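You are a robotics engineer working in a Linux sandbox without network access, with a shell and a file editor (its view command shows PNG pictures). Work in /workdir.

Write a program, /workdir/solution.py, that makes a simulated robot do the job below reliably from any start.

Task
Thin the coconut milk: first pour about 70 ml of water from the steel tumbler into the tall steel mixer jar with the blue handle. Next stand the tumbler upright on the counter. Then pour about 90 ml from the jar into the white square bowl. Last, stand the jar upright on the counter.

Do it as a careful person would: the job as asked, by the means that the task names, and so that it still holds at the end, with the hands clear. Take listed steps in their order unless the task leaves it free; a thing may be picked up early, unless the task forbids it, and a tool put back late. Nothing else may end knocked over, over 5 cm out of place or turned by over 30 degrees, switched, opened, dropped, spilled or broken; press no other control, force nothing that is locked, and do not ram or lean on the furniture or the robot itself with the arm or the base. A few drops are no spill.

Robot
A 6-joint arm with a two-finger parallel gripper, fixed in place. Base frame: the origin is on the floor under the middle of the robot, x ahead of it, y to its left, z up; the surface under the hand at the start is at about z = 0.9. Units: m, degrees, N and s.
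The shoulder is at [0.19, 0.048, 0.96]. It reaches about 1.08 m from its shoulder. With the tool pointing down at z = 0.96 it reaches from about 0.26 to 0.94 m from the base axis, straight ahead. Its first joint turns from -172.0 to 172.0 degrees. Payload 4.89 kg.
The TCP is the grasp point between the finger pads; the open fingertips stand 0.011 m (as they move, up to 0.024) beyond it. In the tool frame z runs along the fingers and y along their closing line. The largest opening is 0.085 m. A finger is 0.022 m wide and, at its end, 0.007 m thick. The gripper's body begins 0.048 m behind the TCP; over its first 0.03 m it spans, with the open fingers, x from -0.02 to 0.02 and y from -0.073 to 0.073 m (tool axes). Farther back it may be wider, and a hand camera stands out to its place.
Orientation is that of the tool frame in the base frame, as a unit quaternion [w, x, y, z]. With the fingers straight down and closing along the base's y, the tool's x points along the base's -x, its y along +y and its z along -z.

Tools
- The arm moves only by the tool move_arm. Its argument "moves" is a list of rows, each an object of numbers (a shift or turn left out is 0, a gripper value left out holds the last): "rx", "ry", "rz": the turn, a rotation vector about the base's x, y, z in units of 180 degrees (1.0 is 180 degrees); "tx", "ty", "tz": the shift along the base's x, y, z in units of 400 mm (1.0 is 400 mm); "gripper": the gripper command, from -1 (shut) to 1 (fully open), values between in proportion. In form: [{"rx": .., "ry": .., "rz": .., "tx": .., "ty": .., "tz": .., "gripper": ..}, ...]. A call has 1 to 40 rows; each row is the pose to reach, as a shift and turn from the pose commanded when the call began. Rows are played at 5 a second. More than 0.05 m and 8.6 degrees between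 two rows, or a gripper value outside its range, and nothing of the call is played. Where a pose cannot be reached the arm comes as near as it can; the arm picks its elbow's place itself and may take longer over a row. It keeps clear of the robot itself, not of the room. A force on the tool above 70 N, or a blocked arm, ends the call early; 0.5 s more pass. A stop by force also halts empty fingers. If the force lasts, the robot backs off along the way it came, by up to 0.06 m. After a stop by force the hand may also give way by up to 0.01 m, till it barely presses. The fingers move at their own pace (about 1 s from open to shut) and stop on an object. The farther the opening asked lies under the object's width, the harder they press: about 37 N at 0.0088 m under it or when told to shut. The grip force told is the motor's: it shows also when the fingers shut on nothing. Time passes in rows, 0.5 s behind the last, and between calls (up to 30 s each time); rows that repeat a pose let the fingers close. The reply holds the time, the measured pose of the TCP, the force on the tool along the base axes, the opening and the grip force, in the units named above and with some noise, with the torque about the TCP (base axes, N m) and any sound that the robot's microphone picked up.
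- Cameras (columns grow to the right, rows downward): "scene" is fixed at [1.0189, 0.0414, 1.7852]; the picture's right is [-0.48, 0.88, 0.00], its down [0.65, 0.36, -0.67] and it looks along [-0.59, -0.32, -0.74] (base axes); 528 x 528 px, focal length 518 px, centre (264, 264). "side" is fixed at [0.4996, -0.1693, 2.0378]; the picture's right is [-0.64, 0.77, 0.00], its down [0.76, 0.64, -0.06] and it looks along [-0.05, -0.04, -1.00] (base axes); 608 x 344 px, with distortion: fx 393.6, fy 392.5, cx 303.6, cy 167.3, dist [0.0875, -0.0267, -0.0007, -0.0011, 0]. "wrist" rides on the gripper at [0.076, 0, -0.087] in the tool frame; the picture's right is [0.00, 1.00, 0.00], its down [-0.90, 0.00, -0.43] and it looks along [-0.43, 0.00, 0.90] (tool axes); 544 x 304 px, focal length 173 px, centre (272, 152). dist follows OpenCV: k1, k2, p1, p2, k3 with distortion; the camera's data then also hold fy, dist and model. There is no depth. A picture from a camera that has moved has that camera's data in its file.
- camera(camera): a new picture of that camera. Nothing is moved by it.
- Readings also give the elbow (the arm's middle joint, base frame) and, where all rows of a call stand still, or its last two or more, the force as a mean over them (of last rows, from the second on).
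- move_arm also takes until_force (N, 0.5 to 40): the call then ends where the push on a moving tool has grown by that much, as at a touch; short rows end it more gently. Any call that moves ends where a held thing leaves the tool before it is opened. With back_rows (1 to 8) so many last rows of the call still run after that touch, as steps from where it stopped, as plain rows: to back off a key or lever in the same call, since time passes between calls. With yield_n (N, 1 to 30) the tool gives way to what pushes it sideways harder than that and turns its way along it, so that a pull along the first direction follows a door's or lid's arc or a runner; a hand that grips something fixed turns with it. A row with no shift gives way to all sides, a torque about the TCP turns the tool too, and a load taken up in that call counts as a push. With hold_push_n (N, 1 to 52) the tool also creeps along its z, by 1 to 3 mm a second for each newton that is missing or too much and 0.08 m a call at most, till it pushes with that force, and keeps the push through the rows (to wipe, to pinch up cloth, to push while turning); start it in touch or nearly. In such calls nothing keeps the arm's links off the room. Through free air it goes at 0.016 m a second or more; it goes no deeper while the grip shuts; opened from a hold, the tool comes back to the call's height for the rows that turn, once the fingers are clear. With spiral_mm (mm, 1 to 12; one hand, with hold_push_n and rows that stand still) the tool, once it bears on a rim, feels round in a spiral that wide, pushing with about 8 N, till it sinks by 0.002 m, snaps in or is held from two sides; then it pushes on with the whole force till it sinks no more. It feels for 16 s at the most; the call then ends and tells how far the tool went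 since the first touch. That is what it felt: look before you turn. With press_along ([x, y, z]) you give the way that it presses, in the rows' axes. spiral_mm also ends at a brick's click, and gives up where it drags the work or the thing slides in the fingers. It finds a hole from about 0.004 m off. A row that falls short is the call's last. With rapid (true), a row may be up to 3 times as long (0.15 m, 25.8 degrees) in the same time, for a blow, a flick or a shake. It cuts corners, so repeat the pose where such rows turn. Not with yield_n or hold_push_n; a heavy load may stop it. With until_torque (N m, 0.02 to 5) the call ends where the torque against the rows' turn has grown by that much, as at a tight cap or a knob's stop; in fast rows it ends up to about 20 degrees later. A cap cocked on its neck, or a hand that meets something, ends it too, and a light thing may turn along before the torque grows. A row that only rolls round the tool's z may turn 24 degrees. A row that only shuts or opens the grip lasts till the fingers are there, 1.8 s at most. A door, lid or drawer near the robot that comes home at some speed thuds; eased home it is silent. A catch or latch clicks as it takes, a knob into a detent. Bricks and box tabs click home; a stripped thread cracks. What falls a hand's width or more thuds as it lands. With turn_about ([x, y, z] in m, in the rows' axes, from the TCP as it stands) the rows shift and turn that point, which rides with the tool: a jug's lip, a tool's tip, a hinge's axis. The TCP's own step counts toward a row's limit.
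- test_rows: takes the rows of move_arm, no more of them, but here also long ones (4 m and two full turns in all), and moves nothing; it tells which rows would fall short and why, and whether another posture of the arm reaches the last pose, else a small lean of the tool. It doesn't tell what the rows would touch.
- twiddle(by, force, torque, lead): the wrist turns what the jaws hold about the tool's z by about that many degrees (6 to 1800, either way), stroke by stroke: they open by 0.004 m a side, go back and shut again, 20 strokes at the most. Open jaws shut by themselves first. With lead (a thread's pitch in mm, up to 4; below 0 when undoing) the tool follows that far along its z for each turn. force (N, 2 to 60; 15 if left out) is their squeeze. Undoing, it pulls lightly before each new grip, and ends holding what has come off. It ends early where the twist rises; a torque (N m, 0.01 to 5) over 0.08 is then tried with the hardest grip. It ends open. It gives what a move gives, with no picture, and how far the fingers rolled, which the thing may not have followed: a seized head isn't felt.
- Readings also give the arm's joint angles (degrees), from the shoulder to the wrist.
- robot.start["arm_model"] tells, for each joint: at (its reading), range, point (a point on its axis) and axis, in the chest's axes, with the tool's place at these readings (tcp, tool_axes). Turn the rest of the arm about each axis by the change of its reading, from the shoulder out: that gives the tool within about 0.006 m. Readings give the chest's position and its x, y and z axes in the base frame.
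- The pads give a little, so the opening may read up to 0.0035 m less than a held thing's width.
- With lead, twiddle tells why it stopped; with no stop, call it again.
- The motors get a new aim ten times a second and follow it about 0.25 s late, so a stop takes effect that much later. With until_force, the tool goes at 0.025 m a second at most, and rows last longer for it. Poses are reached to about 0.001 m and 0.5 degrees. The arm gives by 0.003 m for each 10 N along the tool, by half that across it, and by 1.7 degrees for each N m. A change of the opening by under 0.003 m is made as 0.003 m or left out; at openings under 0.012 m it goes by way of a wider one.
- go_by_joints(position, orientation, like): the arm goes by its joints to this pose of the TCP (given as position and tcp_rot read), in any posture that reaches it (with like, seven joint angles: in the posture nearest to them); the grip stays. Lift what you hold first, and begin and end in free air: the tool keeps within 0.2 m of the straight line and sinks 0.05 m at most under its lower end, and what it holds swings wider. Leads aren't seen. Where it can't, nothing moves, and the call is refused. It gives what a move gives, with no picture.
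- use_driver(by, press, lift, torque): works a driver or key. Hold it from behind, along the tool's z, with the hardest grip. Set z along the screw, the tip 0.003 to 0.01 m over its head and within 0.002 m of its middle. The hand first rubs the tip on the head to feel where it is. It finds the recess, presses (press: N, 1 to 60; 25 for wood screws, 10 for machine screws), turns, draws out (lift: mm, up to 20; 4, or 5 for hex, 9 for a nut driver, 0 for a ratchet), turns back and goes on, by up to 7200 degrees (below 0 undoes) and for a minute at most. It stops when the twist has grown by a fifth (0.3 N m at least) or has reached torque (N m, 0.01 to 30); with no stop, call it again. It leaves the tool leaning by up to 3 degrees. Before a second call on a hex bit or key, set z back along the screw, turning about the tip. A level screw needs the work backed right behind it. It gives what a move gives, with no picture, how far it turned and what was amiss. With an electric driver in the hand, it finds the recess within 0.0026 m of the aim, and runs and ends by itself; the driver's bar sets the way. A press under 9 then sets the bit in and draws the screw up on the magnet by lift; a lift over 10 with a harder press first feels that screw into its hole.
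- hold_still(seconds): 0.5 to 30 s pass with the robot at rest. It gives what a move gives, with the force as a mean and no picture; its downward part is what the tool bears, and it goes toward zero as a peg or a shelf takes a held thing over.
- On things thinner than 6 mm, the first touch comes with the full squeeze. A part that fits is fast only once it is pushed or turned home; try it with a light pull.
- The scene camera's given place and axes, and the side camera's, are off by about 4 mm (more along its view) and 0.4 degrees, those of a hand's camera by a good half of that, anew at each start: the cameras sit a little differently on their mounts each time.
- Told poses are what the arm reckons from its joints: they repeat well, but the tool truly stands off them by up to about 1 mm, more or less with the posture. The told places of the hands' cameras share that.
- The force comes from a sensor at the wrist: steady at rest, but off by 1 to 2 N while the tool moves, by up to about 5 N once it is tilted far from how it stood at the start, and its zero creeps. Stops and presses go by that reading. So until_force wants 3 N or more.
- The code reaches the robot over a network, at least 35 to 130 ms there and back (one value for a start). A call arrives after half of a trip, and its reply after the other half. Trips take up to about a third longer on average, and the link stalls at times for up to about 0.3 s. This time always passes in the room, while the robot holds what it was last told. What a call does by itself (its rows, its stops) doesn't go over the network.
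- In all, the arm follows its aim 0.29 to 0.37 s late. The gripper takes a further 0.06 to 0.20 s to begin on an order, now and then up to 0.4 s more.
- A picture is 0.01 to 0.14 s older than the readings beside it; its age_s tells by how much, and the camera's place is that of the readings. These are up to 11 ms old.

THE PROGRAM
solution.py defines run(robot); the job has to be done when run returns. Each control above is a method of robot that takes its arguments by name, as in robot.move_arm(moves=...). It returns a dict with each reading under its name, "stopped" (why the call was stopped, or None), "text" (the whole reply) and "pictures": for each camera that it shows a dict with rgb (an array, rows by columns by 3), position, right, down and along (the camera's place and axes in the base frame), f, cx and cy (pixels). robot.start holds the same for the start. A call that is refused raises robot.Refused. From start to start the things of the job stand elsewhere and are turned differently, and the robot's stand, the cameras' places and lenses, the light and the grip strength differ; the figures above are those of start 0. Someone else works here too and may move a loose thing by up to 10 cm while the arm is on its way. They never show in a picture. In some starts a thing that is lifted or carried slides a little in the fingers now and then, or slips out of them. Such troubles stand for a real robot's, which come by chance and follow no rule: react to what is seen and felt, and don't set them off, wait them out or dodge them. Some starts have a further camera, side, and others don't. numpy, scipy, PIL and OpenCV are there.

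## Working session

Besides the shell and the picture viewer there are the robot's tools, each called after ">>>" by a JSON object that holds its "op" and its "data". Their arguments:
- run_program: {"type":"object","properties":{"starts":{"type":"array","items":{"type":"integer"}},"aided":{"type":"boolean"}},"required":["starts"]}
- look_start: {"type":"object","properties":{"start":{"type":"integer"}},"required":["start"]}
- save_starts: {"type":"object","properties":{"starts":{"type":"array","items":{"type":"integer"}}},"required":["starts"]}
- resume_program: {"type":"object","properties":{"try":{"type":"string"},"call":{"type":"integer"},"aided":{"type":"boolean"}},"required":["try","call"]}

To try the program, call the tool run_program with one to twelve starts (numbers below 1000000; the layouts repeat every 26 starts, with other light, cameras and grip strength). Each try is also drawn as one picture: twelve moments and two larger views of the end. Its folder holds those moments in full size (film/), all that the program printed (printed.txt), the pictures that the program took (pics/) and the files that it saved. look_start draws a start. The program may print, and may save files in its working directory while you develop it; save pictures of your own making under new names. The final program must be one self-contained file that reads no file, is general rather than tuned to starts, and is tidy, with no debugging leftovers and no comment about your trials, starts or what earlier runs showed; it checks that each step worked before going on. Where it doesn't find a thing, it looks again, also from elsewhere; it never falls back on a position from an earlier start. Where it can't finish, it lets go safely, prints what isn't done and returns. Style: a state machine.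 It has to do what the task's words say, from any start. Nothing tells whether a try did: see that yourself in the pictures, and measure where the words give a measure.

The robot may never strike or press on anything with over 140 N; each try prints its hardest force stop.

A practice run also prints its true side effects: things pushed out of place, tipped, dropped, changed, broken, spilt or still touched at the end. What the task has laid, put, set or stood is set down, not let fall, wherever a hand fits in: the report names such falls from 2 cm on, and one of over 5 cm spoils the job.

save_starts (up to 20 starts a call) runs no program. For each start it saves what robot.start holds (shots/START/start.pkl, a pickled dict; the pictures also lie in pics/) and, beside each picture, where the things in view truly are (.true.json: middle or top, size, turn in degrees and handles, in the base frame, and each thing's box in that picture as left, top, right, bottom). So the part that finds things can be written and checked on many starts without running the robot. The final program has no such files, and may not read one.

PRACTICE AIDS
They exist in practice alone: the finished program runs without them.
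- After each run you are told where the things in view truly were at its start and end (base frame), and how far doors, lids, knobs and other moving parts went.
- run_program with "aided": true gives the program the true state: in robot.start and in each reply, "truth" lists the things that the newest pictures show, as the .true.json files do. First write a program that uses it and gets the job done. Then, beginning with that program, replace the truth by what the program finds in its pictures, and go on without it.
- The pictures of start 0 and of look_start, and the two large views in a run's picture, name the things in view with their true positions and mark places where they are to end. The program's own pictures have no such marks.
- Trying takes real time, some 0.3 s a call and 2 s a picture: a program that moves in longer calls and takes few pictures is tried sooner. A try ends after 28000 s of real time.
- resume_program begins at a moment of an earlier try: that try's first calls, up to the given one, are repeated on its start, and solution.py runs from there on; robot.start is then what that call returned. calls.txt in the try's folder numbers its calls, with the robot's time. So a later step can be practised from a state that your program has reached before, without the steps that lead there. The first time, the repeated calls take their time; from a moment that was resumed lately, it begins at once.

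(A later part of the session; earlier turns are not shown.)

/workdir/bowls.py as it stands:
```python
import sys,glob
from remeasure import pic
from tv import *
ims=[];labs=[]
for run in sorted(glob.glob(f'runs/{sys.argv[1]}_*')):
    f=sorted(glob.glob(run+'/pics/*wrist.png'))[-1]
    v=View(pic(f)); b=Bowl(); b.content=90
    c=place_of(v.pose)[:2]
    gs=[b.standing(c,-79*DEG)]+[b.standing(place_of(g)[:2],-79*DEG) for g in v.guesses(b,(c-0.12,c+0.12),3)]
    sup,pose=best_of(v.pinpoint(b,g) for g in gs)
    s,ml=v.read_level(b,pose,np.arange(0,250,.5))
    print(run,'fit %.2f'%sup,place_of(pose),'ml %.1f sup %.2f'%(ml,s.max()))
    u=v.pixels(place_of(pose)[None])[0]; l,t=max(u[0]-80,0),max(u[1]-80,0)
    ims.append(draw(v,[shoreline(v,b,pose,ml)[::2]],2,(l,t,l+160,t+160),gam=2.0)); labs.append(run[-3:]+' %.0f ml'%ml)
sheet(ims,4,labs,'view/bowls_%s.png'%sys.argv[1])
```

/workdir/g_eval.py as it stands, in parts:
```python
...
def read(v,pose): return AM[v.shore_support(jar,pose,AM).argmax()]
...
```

View /workdir/view/slip291.png

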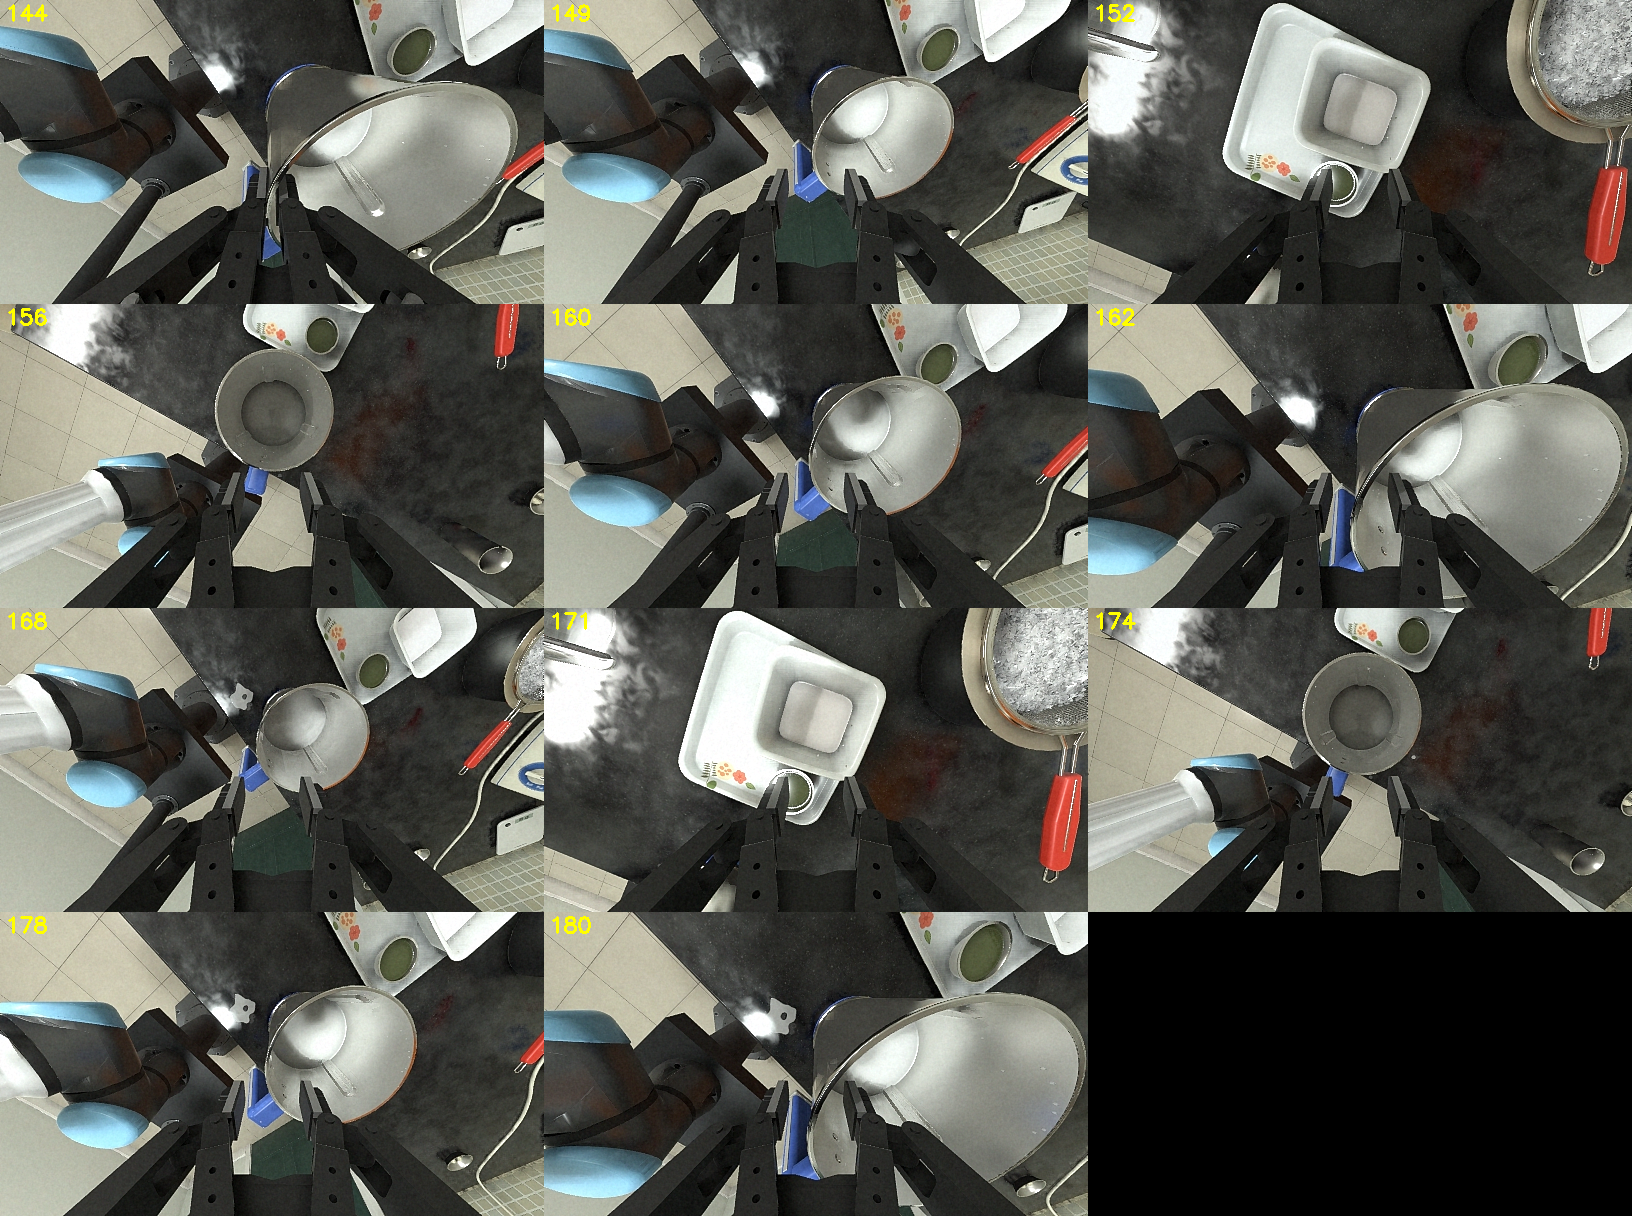

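```bash
cd /workdir && cp main.py main_v44.py && timeout 200 python3 mock.py 0 5 13 | cut -c1-140 && python3 - <<'E'
import ast,re
s=open('main.py').read(); t=ast.parse(s)
names=[n.name for n in ast.walk(t) if isinstance(n,(ast.FunctionDef,ast.ClassDef))]
print('unused:',[n for n in set(names) if len(re.findall(r'\b'+n+r'\b',s))<2]); print('shore_support' in s)
E
cp main.py solution.py
```

```text
0 t 164 calls 56 pics 44 cpu 1.7 ['tumbler az  -10 turn   22 strain 1.93', 'jar az   49 turn   89 strain 0.41'] []
5 t 172 calls 56 pics 44 cpu 1.7 ['tumbler az   17 turn   69 strain 4.09', 'jar az   53 turn   78 strain 0.25'] []
13 t 180 calls 58 pics 44 cpu 1.4 ['tumbler az  -24 turn    1 strain 0.95', 'jar az   56 turn  167 strain 2.01'] []
unused: []
False
```

>>> {"op": "run_program", "data": {"starts": [315,317,319,323,328,330,331,335,338,347,348,352]}}

```text
start 315: the program ran to its end; ended at 279 s after 122 calls; force stops 0; side effects: none; picture: runs/044_start315/film.png
truly, at the start (base frame, m): steel tumbler middle [0.56, -0.69, 0.953], turned 32.0 degrees; mixer jar middle [0.533, -0.35, 1.008], turned 105.0 degrees; black granite counter top [0.85, -0.35, 0.9], turned -90.0 degrees; square bowl middle [0.791, -0.133, 0.932], turned -79.0 degrees
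truly, at the end (base frame, m): steel tumbler middle [0.56, -0.69, 0.953], turned 32.0 degrees; mixer jar middle [0.532, -0.353, 1.008], turned 107.0 degrees; black granite counter top [0.85, -0.35, 0.9], turned -90.0 degrees; square bowl middle [0.791, -0.133, 0.932], turned -79.0 degrees
truly, parts that move: mixer speed dial turns from 0 (shut) to 105 (open) degrees: -0 at the start, -0 to -0 on the way, -0 at the end
Poured about 72 ml from the tumbler into the jar; the tumbler stands upright.
Poured about 93 ml from the jar into the bowl; the jar stands upright.

start 317: the program ran to its end; ended at 260 s after 112 calls; force stops 0; side effects: none; picture: runs/044_start317/film.png
truly, at the start (base frame, m): steel tumbler middle [0.423, -0.706, 0.953], turned 38.0 degrees; mixer jar middle [0.426, -0.103, 1.008], turned -160.0 degrees; black granite counter top [0.8, -0.3, 0.9], turned -90.0 degrees; square bowl middle [0.741, -0.083, 0.932], turned -79.0 degrees
truly, at the end (base frame, m): steel tumbler middle [0.422, -0.704, 0.953], turned 32.0 degrees; mixer jar middle [0.423, -0.1, 1.008], turned -164.0 degrees; black granite counter top [0.8, -0.3, 0.9], turned -90.0 degrees; square bowl middle [0.741, -0.083, 0.932], turned -79.0 degrees
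truly, parts that move: top right counter unit drawer slides from 0 (shut) to 475 (open) mm: 0 at the start, 0 to 0 on the way, 0 at the end; socket switch turns from -8 (shut) to 8 (open) degrees: 8 at the start, 8 to 8 on the way, 8 at the end
Poured about 74 ml from the tumbler into the jar; the tumbler stands upright.
Poured about 90 ml from the jar into the bowl; the jar stands upright.

start 319: the program ran to its end; ended at 265 s after 112 calls; force stops 0; side effects: none; picture: runs/044_start319/film.png
truly, at the start (base frame, m): steel tumbler middle [0.584, -0.513, 0.953], turned -73.0 degrees; mixer jar middle [0.45, -0.342, 1.008], turned 0.0 degrees; black granite counter top [0.8, -0.35, 0.9], turned -90.0 degrees; square bowl middle [0.741, -0.133, 0.932], turned -79.0 degrees
truly, at the end (base frame, m): steel tumbler middle [0.584, -0.513, 0.953], turned -73.0 degrees; mixer jar middle [0.45, -0.342, 1.008], turned 2.0 degrees; black granite counter top [0.8, -0.35, 0.9], turned -90.0 degrees; square bowl middle [0.741, -0.133, 0.932], turned -79.0 degrees
truly, parts that move: mixer speed dial turns from 0 (shut) to 105 (open) degrees: -0 at the start, -0 to -0 on the way, -0 at the end; mixer reset button slides from 0 (shut) to 3 (open) mm: -0 at the start, -0 to -0 on the way, -0 at the end; top left counter unit drawer slides from 0 (shut) to 475 (open) mm: 0 at the start, 0 to 0 on the way, 0 at the end
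Poured about 71 ml from the tumbler into the jar; the tumbler stands upright.
Poured about 86 ml from the jar into the bowl; the jar stands upright.

start 323: the program ran to its end; ended at 246 s after 112 calls; force stops 0; side effects: none; picture: runs/044_start323/film.png
truly, at the start (base frame, m): steel tumbler middle [0.577, -0.578, 0.953], turned 34.0 degrees; mixer jar middle [0.466, -0.255, 1.008], turned -89.0 degrees; black granite counter top [0.8, -0.3, 0.9], turned -90.0 degrees; square bowl middle [0.741, -0.083, 0.932], turned -79.0 degrees
truly, at the end (base frame, m): steel tumbler middle [0.577, -0.578, 0.953], turned 34.0 degrees; mixer jar middle [0.467, -0.256, 1.008], turned -88.0 degrees; black granite counter top [0.8, -0.3, 0.9], turned -90.0 degrees; square bowl middle [0.741, -0.083, 0.932], turned -79.0 degrees
truly, parts that move: mixer speed dial turns from 0 (shut) to 105 (open) degrees: -0 at the start, -0 to -0 on the way, -0 at the end; mixer coupler turns from 0 (shut) to 360 (open) degrees: -0 at the start, -0 to -0 on the way, -0 at the end; top right counter unit drawer slides from 0 (shut) to 475 (open) mm: 0 at the start, 0 to 0 on the way, 0 at the end
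Poured about 70 ml from the tumbler into the jar; the tumbler stands upright.
Poured about 94 ml from the jar into the bowl; the jar stands upright.

start 328: the program ran to its end; ended at 276 s after 111 calls; force stops 0; side effects: none; picture: runs/044_start328/film.png
truly, at the start (base frame, m): steel tumbler middle [0.561, -0.802, 0.953], turned -81.0 degrees; mixer jar middle [0.564, -0.409, 1.008], turned 30.0 degrees; black granite counter top [0.85, -0.35, 0.9], turned -90.0 degrees; square bowl middle [0.791, -0.133, 0.932], turned -79.0 degrees
truly, at the end (base frame, m): steel tumbler middle [0.561, -0.803, 0.953], turned -75.0 degrees; mixer jar middle [0.564, -0.411, 1.008], turned 29.0 degrees; black granite counter top [0.85, -0.35, 0.9], turned -90.0 degrees; square bowl middle [0.791, -0.133, 0.932], turned -79.0 degrees
truly, parts that move: mixer speed dial turns from 0 (shut) to 105 (open) degrees: -0 at the start, -0 to -0 on the way, -0 at the end; socket switch turns from -8 (shut) to 8 (open) degrees: 8 at the start, 8 to 8 on the way, 8 at the end
Poured about 74 ml from the tumbler into the jar; the tumbler stands upright.
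Poured about 86 ml from the jar into the bowl; the jar stands upright.

start 330: the program ran to its end; ended at 468 s after 215 calls; force stops 0; side effects: none; picture: runs/044_start330/film.png
truly, at the start (base frame, m): steel tumbler middle [0.601, -0.665, 0.953], turned -49.0 degrees; mixer jar middle [0.498, -0.212, 1.008], turned 157.0 degrees; black granite counter top [0.9, -0.35, 0.9], turned -90.0 degrees; square bowl middle [0.841, -0.133, 0.932], turned -79.0 degrees
truly, at the end (base frame, m): steel tumbler middle [0.6, -0.664, 0.953], turned -53.0 degrees; mixer jar middle [0.506, -0.194, 1.008], turned 136.0 degrees; black granite counter top [0.9, -0.35, 0.9], turned -90.0 degrees; square bowl middle [0.841, -0.133, 0.932], turned -79.0 degrees
truly, parts that move: top right counter unit drawer slides from 0 (shut) to 475 (open) mm: 0 at the start, 0 to 0 on the way, 0 at the end; mixer speed dial turns from 0 (shut) to 105 (open) degrees: -0 at the start, -0 to -0 on the way, -0 at the end
Setback in 'carry': the tumbler has slid in the fingers.
Poured about 72 ml from the tumbler into the jar; the tumbler stands upright.
Setback in 'lift': the jar has slid in the fingers.
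Setback in 'aim': the jar has slid in the fingers.
Setback in 'carry': the jar has slid in the fingers.
Poured about 88 ml from the jar into the bowl; the jar stands upright.

start 331: the program ran to its end; ended at 264 s after 112 calls; force stops 0; side effects: none; picture: runs/044_start331/film.png
truly, at the start (base frame, m): steel tumbler middle [0.587, -0.701, 0.953], turned 150.0 degrees; mixer jar middle [0.614, -0.346, 1.008], turned 119.0 degrees; black granite counter top [0.9, -0.3, 0.9], turned -90.0 degrees; square bowl middle [0.841, -0.083, 0.932], turned -79.0 degrees
truly, at the end (base frame, m): steel tumbler middle [0.585, -0.701, 0.953], turned 152.0 degrees; mixer jar middle [0.612, -0.35, 1.008], turned 124.0 degrees; square bowl middle [0.841, -0.083, 0.932], turned -79.0 degrees
truly, parts that move: socket switch turns from -8 (shut) to 8 (open) degrees: 8 at the start, 8 to 8 on the way, 8 at the end; mixer speed dial turns from 0 (shut) to 105 (open) degrees: -0 at the start, -0 to -0 on the way, -0 at the end
Poured about 66 ml from the tumbler into the jar; the tumbler stands upright.
Poured about 90 ml from the jar into the bowl; the jar stands upright.

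start 335: the program ran to its end; ended at 405 s after 188 calls; force stops 0; side effects: none; picture: runs/044_start335/film.png
truly, at the start (base frame, m): steel tumbler middle [0.405, -0.707, 0.953], turned 63.0 degrees; mixer jar middle [0.54, -0.611, 1.008], turned -89.0 degrees; black granite counter top [0.85, -0.4, 0.9], turned -90.0 degrees; square bowl middle [0.791, -0.183, 0.932], turned -79.0 degrees
truly, at the end (base frame, m): steel tumbler middle [0.402, -0.704, 0.953], turned 61.0 degrees; mixer jar middle [0.506, -0.616, 1.008], turned -111.0 degrees; black granite counter top [0.85, -0.4, 0.9], turned -90.0 degrees; square bowl middle [0.791, -0.183, 0.932], turned -79.0 degrees
truly, parts that move: top right counter unit drawer slides from 0 (shut) to 475 (open) mm: 0 at the start, 0 to 0 on the way, 0 at the end; second right counter unit drawer slides from 0 (shut) to 475 (open) mm: 0 at the start, 0 to 0 on the way, 0 at the end; mixer speed dial turns from 0 (shut) to 105 (open) degrees: -0 at the start, -0 to -0 on the way, -0 at the end; mixer reset button slides from 0 (shut) to 3 (open) mm: -0 at the start, -0 to -0 on the way, -0 at the end
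Poured about 74 ml from the tumbler into the jar; the tumbler stands upright.
Setback in 'lift': the jar has slid in the fingers.
Setback in 'lift': the jar has slid in the fingers.
Setback in 'aim': the jar has slid in the fingers.
Poured about 96 ml from the jar into the bowl; the jar stands upright.

start 338: the program ran to its end; ended at 252 s after 112 calls; force stops 0; side effects: none; picture: runs/044_start338/film.png
truly, at the start (base frame, m): steel tumbler middle [0.487, -0.556, 0.953], turned -9.0 degrees; mixer jar middle [0.43, -0.236, 1.008], turned -175.0 degrees; black granite counter top [0.8, -0.35, 0.9], turned -90.0 degrees; square bowl middle [0.741, -0.133, 0.932], turned -79.0 degrees
truly, at the end (base frame, m): steel tumbler middle [0.487, -0.556, 0.953], turned -12.0 degrees; mixer jar middle [0.432, -0.235, 1.008], turned -177.0 degrees; black granite counter top [0.8, -0.35, 0.9], turned -90.0 degrees; square bowl middle [0.741, -0.133, 0.932], turned -79.0 degrees
truly, parts that move: mixer speed dial turns from 0 (shut) to 105 (open) degrees: -0 at the start, -0 to -0 on the way, -0 at the end
Poured about 74 ml from the tumbler into the jar; the tumbler stands upright.
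Poured about 88 ml from the jar into the bowl; the jar stands upright.

start 347: the program ran to its end; ended at 288 s after 124 calls; force stops 0; side effects: none; picture: runs/044_start347/film.png
truly, at the start (base frame, m): steel tumbler middle [0.382, -0.602, 0.953], turned 53.0 degrees; mixer jar middle [0.518, -0.331, 1.008], turned 94.0 degrees; black granite counter top [0.8, -0.35, 0.9], turned -90.0 degrees; square bowl middle [0.741, -0.133, 0.932], turned -78.0 degrees
truly, at the end (base frame, m): steel tumbler middle [0.382, -0.603, 0.953], turned 53.0 degrees; mixer jar middle [0.518, -0.333, 1.008], turned 98.0 degrees; black granite counter top [0.8, -0.35, 0.9], turned -90.0 degrees; square bowl middle [0.741, -0.133, 0.932], turned -78.0 degrees
truly, parts that move: top right counter unit drawer slides from 0 (shut) to 475 (open) mm: 0 at the start, 0 to 0 on the way, 0 at the end
Poured about 70 ml from the tumbler into the jar; the tumbler stands upright.
Poured about 91 ml from the jar into the bowl; the jar stands upright.

start 348: the program ran to its end; ended at 306 s after 138 calls; force stops 0; side effects: none; picture: runs/044_start348/film.png
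truly, at the start (base frame, m): steel tumbler middle [0.556, -0.673, 0.953], turned -50.0 degrees; mixer jar middle [0.625, -0.401, 1.008], turned -41.0 degrees; black granite counter top [0.9, -0.4, 0.9], turned -90.0 degrees; square bowl middle [0.841, -0.183, 0.932], turned -79.0 degrees
truly, at the end (base frame, m): steel tumbler middle [0.556, -0.673, 0.953], turned -49.0 degrees; mixer jar middle [0.621, -0.405, 1.008], turned -43.0 degrees; black granite counter top [0.9, -0.4, 0.9], turned -90.0 degrees; square bowl middle [0.841, -0.183, 0.932], turned -79.0 degrees
truly, parts that move: mixer speed dial turns from 0 (shut) to 105 (open) degrees: -0 at the start, -0 to -0 on the way, -0 at the end
Poured about 70 ml from the tumbler into the jar; the tumbler stands upright.
Poured about 95 ml from the jar into the bowl; the jar stands upright.

start 352: the program ran to its end; ended at 249 s after 108 calls; force stops 0; side effects: none; picture: runs/044_start352/film.png
truly, at the start (base frame, m): steel tumbler middle [0.4, -0.626, 0.953], turned 24.0 degrees; mixer jar middle [0.449, -0.116, 1.008], turned 101.0 degrees; black granite counter top [0.8, -0.3, 0.9], turned -90.0 degrees; square bowl middle [0.741, -0.083, 0.932], turned -79.0 degrees
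truly, at the end (base frame, m): steel tumbler middle [0.399, -0.624, 0.953], turned 18.0 degrees; mixer jar middle [0.446, -0.117, 1.008], turned 108.0 degrees; black granite counter top [0.8, -0.3, 0.9], turned -90.0 degrees; square bowl middle [0.741, -0.083, 0.932], turned -79.0 degrees
truly, parts that move: top right counter unit drawer slides from 0 (shut) to 475 (open) mm: 0 at the start, 0 to 0 on the way, 0 at the end
Poured about 74 ml from the tumbler into the jar; the tumbler stands upright.
Poured about 81 ml from the jar into the bowl; the jar stands upright.
```

```bash
cd /workdir && python3 bowls.py 044 && python3 - <<'E'
import glob,cv2,numpy as np
runs=sorted(glob.glob('runs/044_*'))
for k in range(2):
    ims=[]
    for r in runs[6*k:6*k+6]:
        im=cv2.imread(r+'/film.png')[600:]; im=np.ascontiguousarray(np.hstack([im[:,110:530],im[:,640:]])); ims.append(cv2.putText(im,r[-3:],(15,25),0,0.9,(0,0,255),2))
    cv2.imwrite(f'view/ends044_{k}.png',np.vstack([np.hstack(ims[i:i+2]) for i in (0,2,4)]))
E
cmp solution.py runs/044_start352/solution.py && cmp solution.py main.py && echo same; grep -n "open(\|pickle\|truth\|imwrite\|np.save\|np.load" solution.py; grep -n "print(\|#" solution.py
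```

```text
runs/044_start315 fit 0.75 [ 0.7904 -0.1336  0.958 ] ml 96.0 sup 0.93
runs/044_start317 fit 0.64 [ 0.7393 -0.0862  0.9555] ml 91.0 sup 0.88
runs/044_start319 fit 0.56 [ 0.7406 -0.1323  0.9625] ml 87.5 sup 0.68
runs/044_start323 fit 0.54 [ 0.7404 -0.0831  0.9639] ml 95.5 sup 0.76
runs/044_start328 fit 0.50 [ 0.7892 -0.1291  0.9547] ml 86.0 sup 0.67
runs/044_start330 fit 0.59 [ 0.8433 -0.1353  0.9625] ml 90.0 sup 0.81
runs/044_start331 fit 0.67 [ 0.8408 -0.0807  0.9619] ml 87.0 sup 0.86
runs/044_start335 fit 0.55 [ 0.7903 -0.1832  0.9588] ml 97.5 sup 0.74
runs/044_start338 fit 0.45 [ 0.7414 -0.1308  0.9625] ml 91.0 sup 0.67
runs/044_start347 fit 0.88 [ 0.743  -0.1325  0.9651] ml 91.0 sup 1.08
runs/044_start348 fit 0.57 [ 0.8416 -0.1792  0.9627] ml 95.0 sup 0.70
runs/044_start352 fit 0.50 [ 0.7447 -0.0837  0.962 ] ml 83.5 sup 0.72
same
26:# ---------------------------------------------------------------- geometry
114:# ---------------------------------------------------------------- the vessels
347:# ---------------------------------------------------------------- seeing
614:# ---------------------------------------------------------------- the arm
796:# ---------------------------------------------------------------- the job
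910:                print(f"Setback in '{state.__name__}': {trouble}.")
914:    # -- helpers
1051:    # -- states
1223:        print(f"Poured about {pour.poured:.0f} ml from the {pour.source.name} into the "
1248:            print(f"Not done: {pour.wanted} ml from the {pour.source.name} into the "
```

View /workdir/view/bowls_044.png

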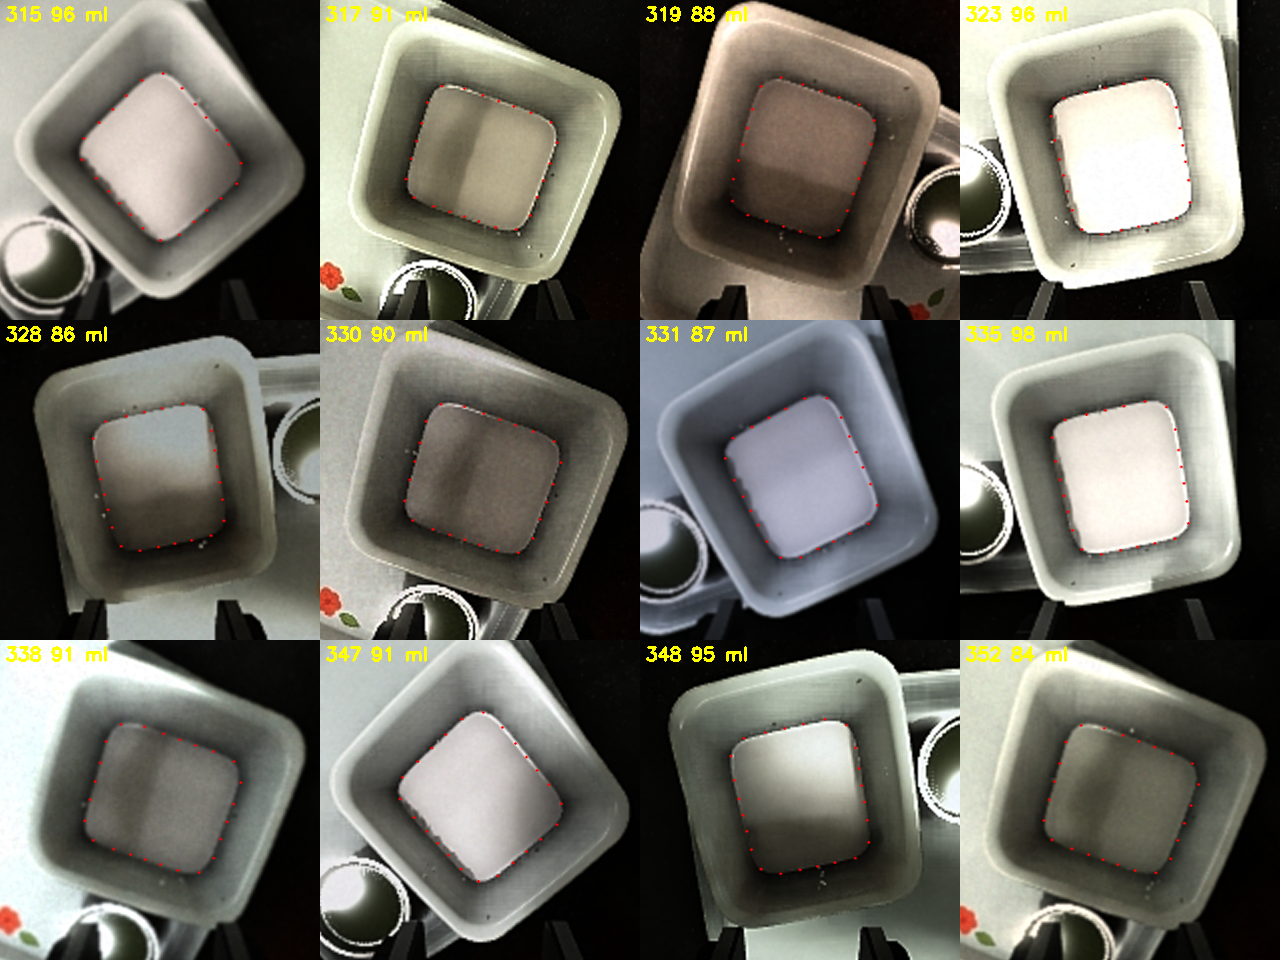

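View /workdir/view/ends044_0.png

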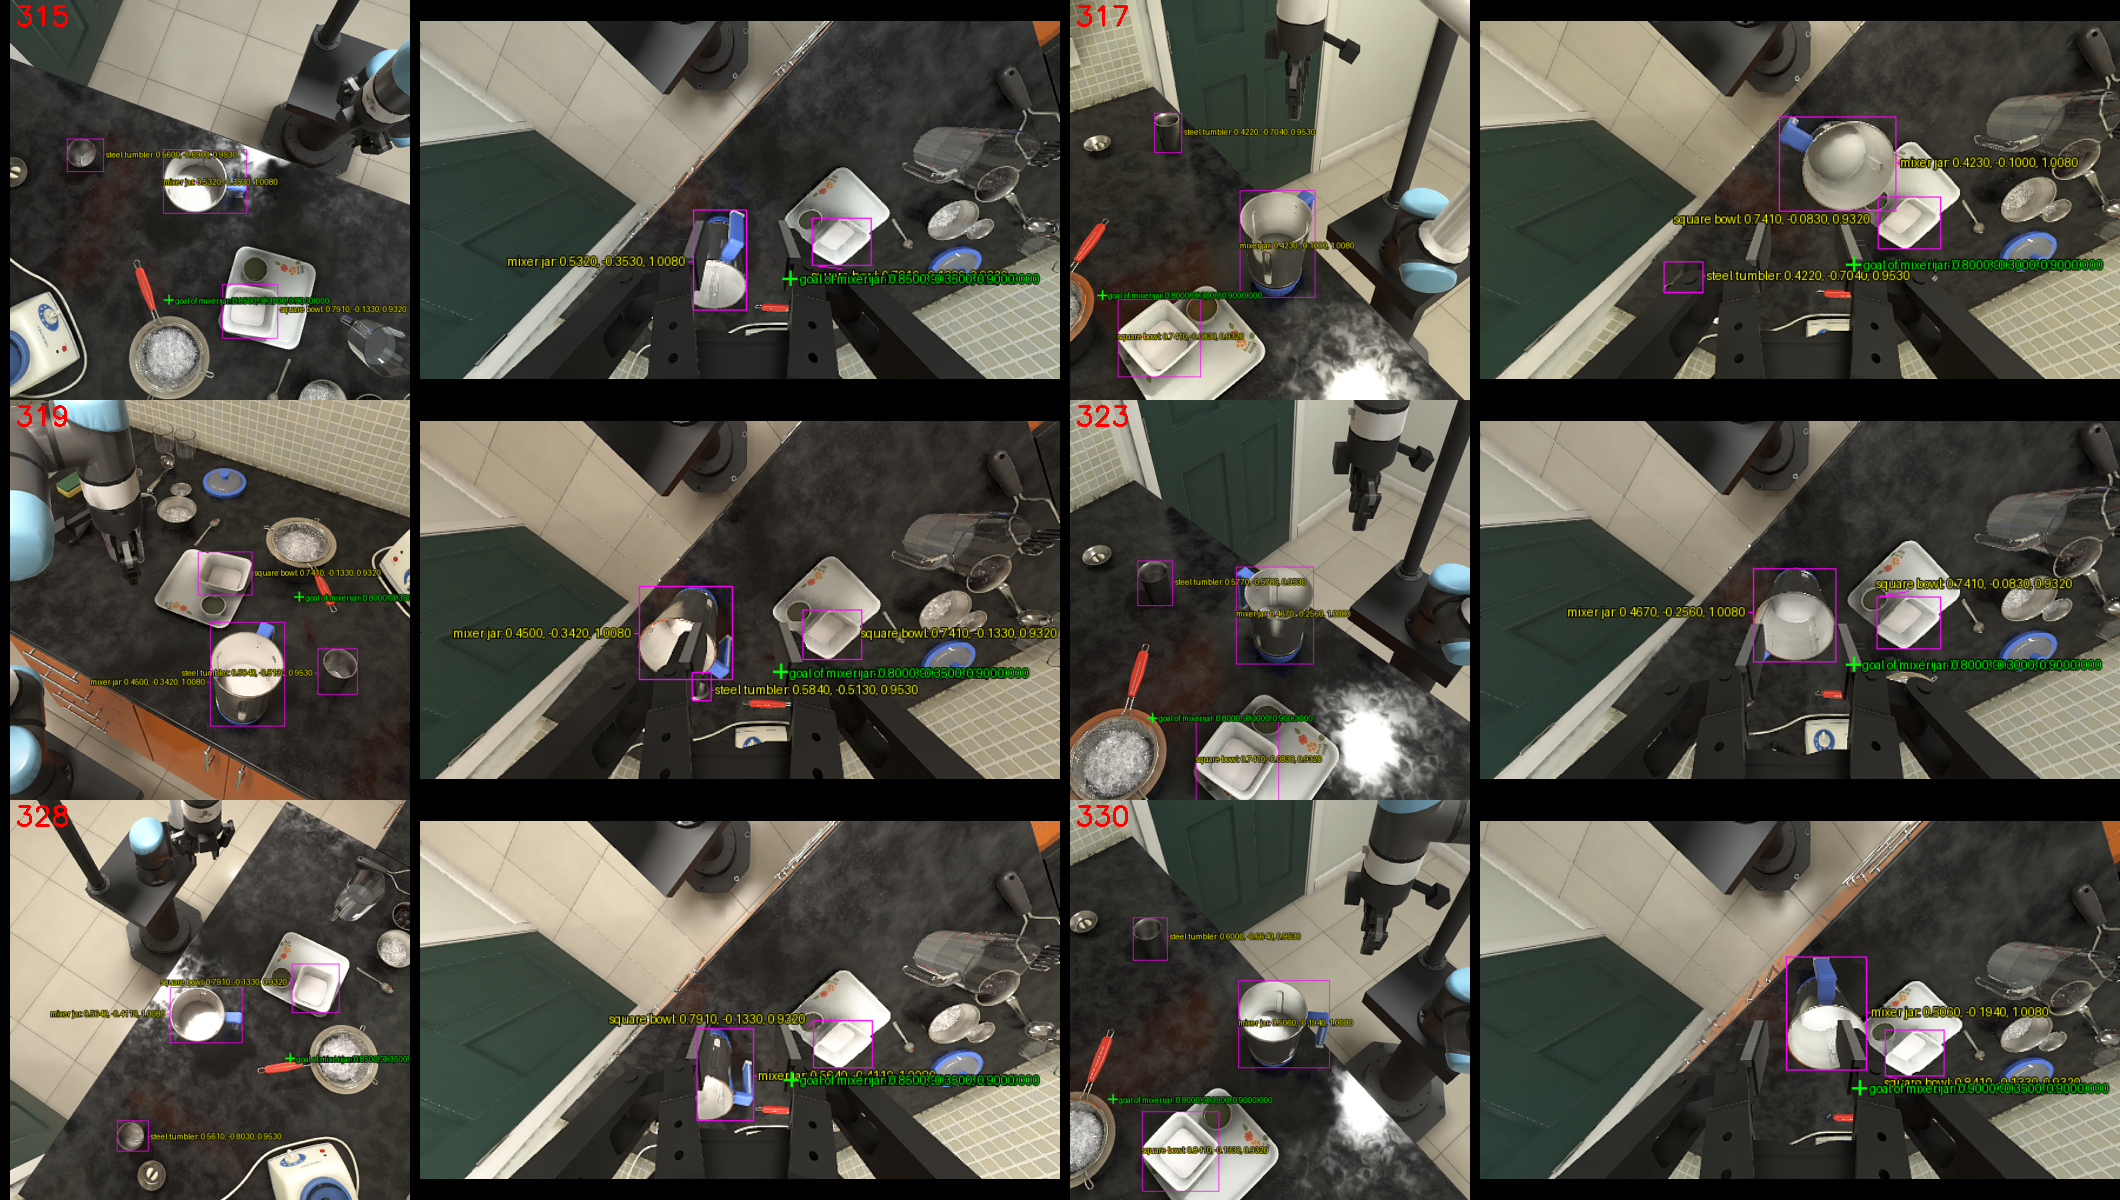

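View /workdir/view/ends044_1.png

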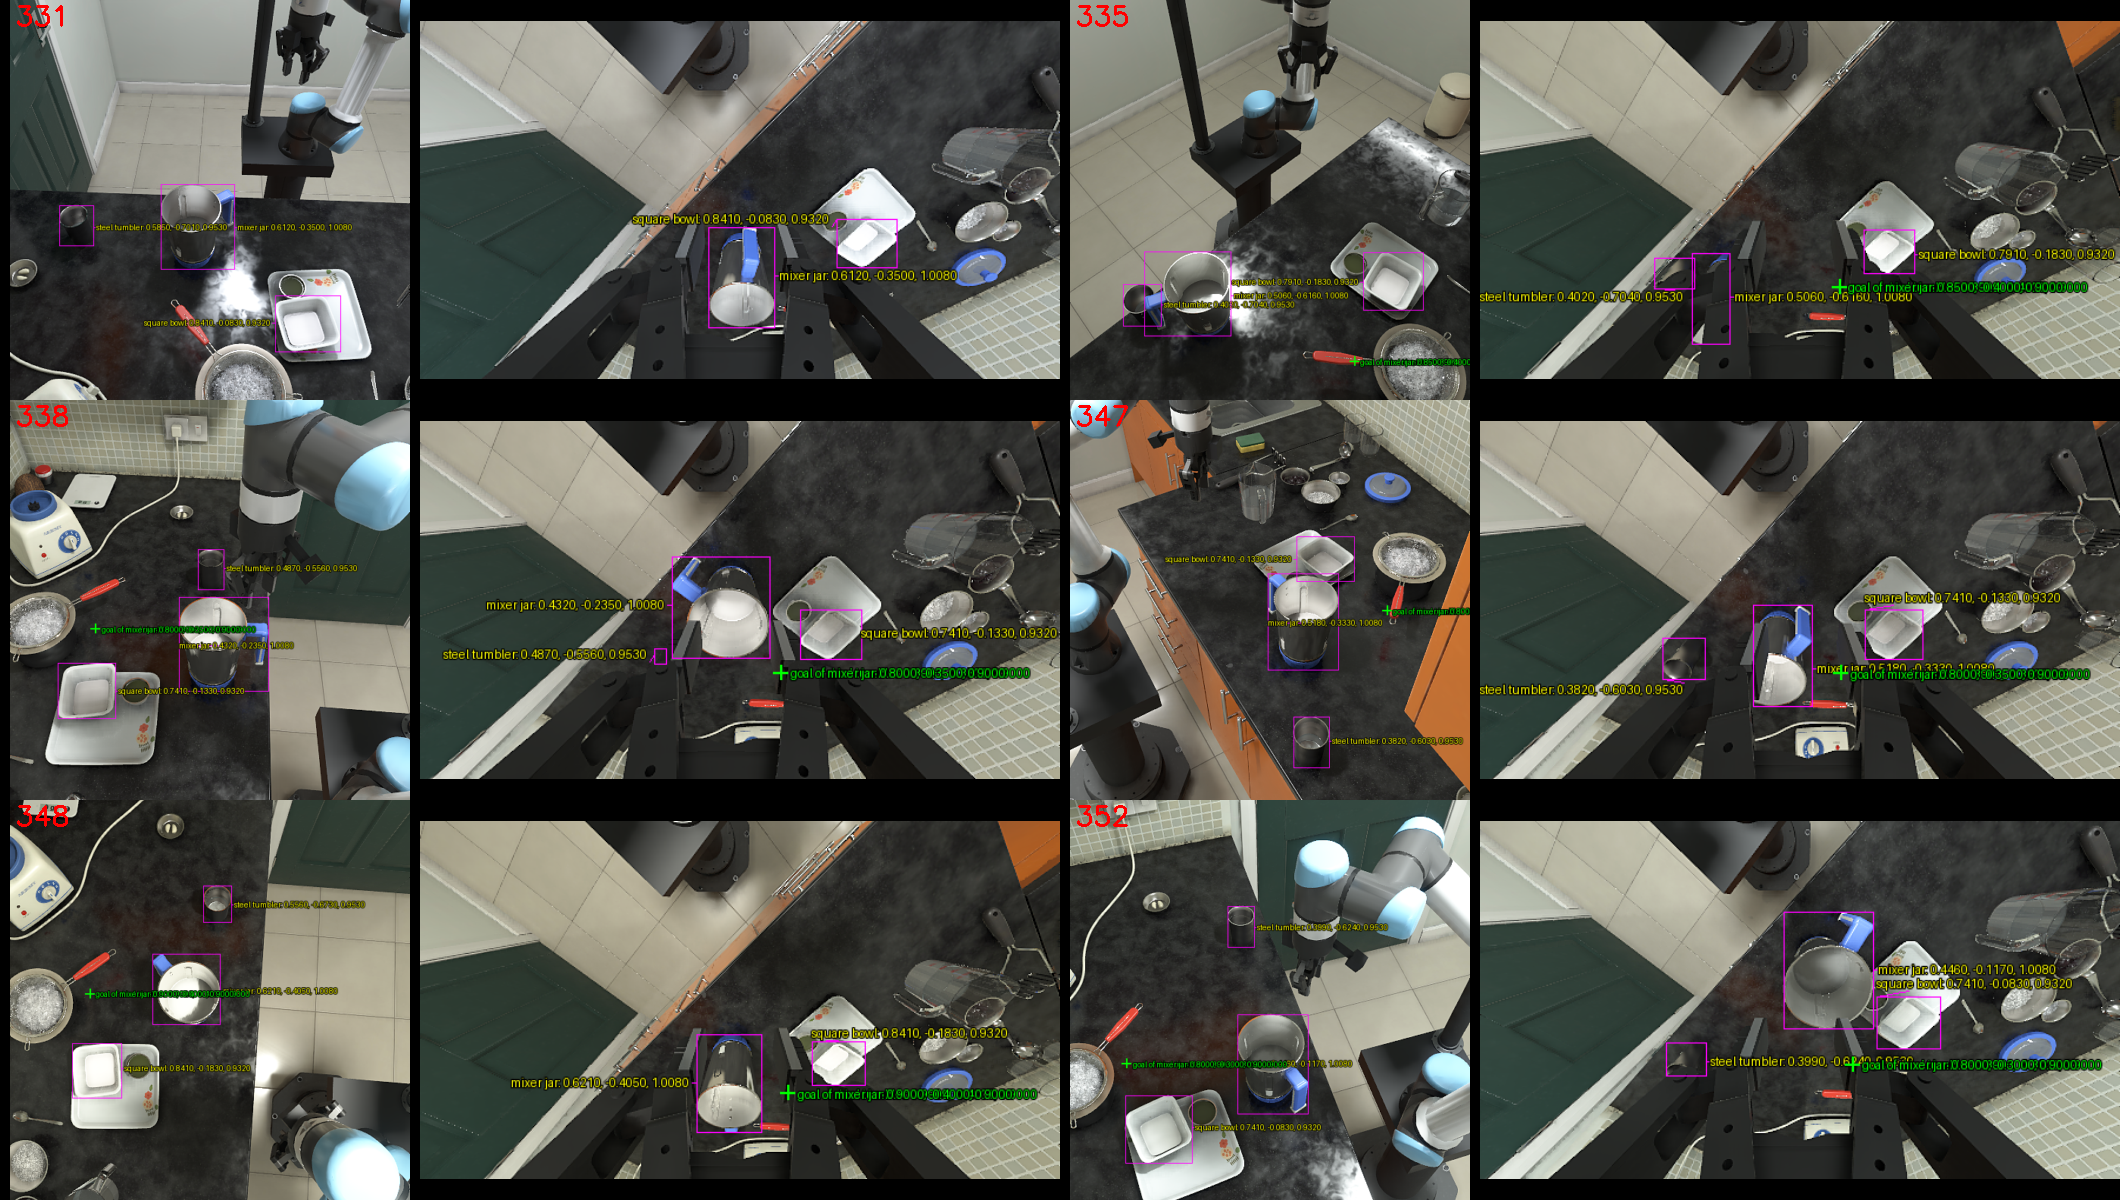

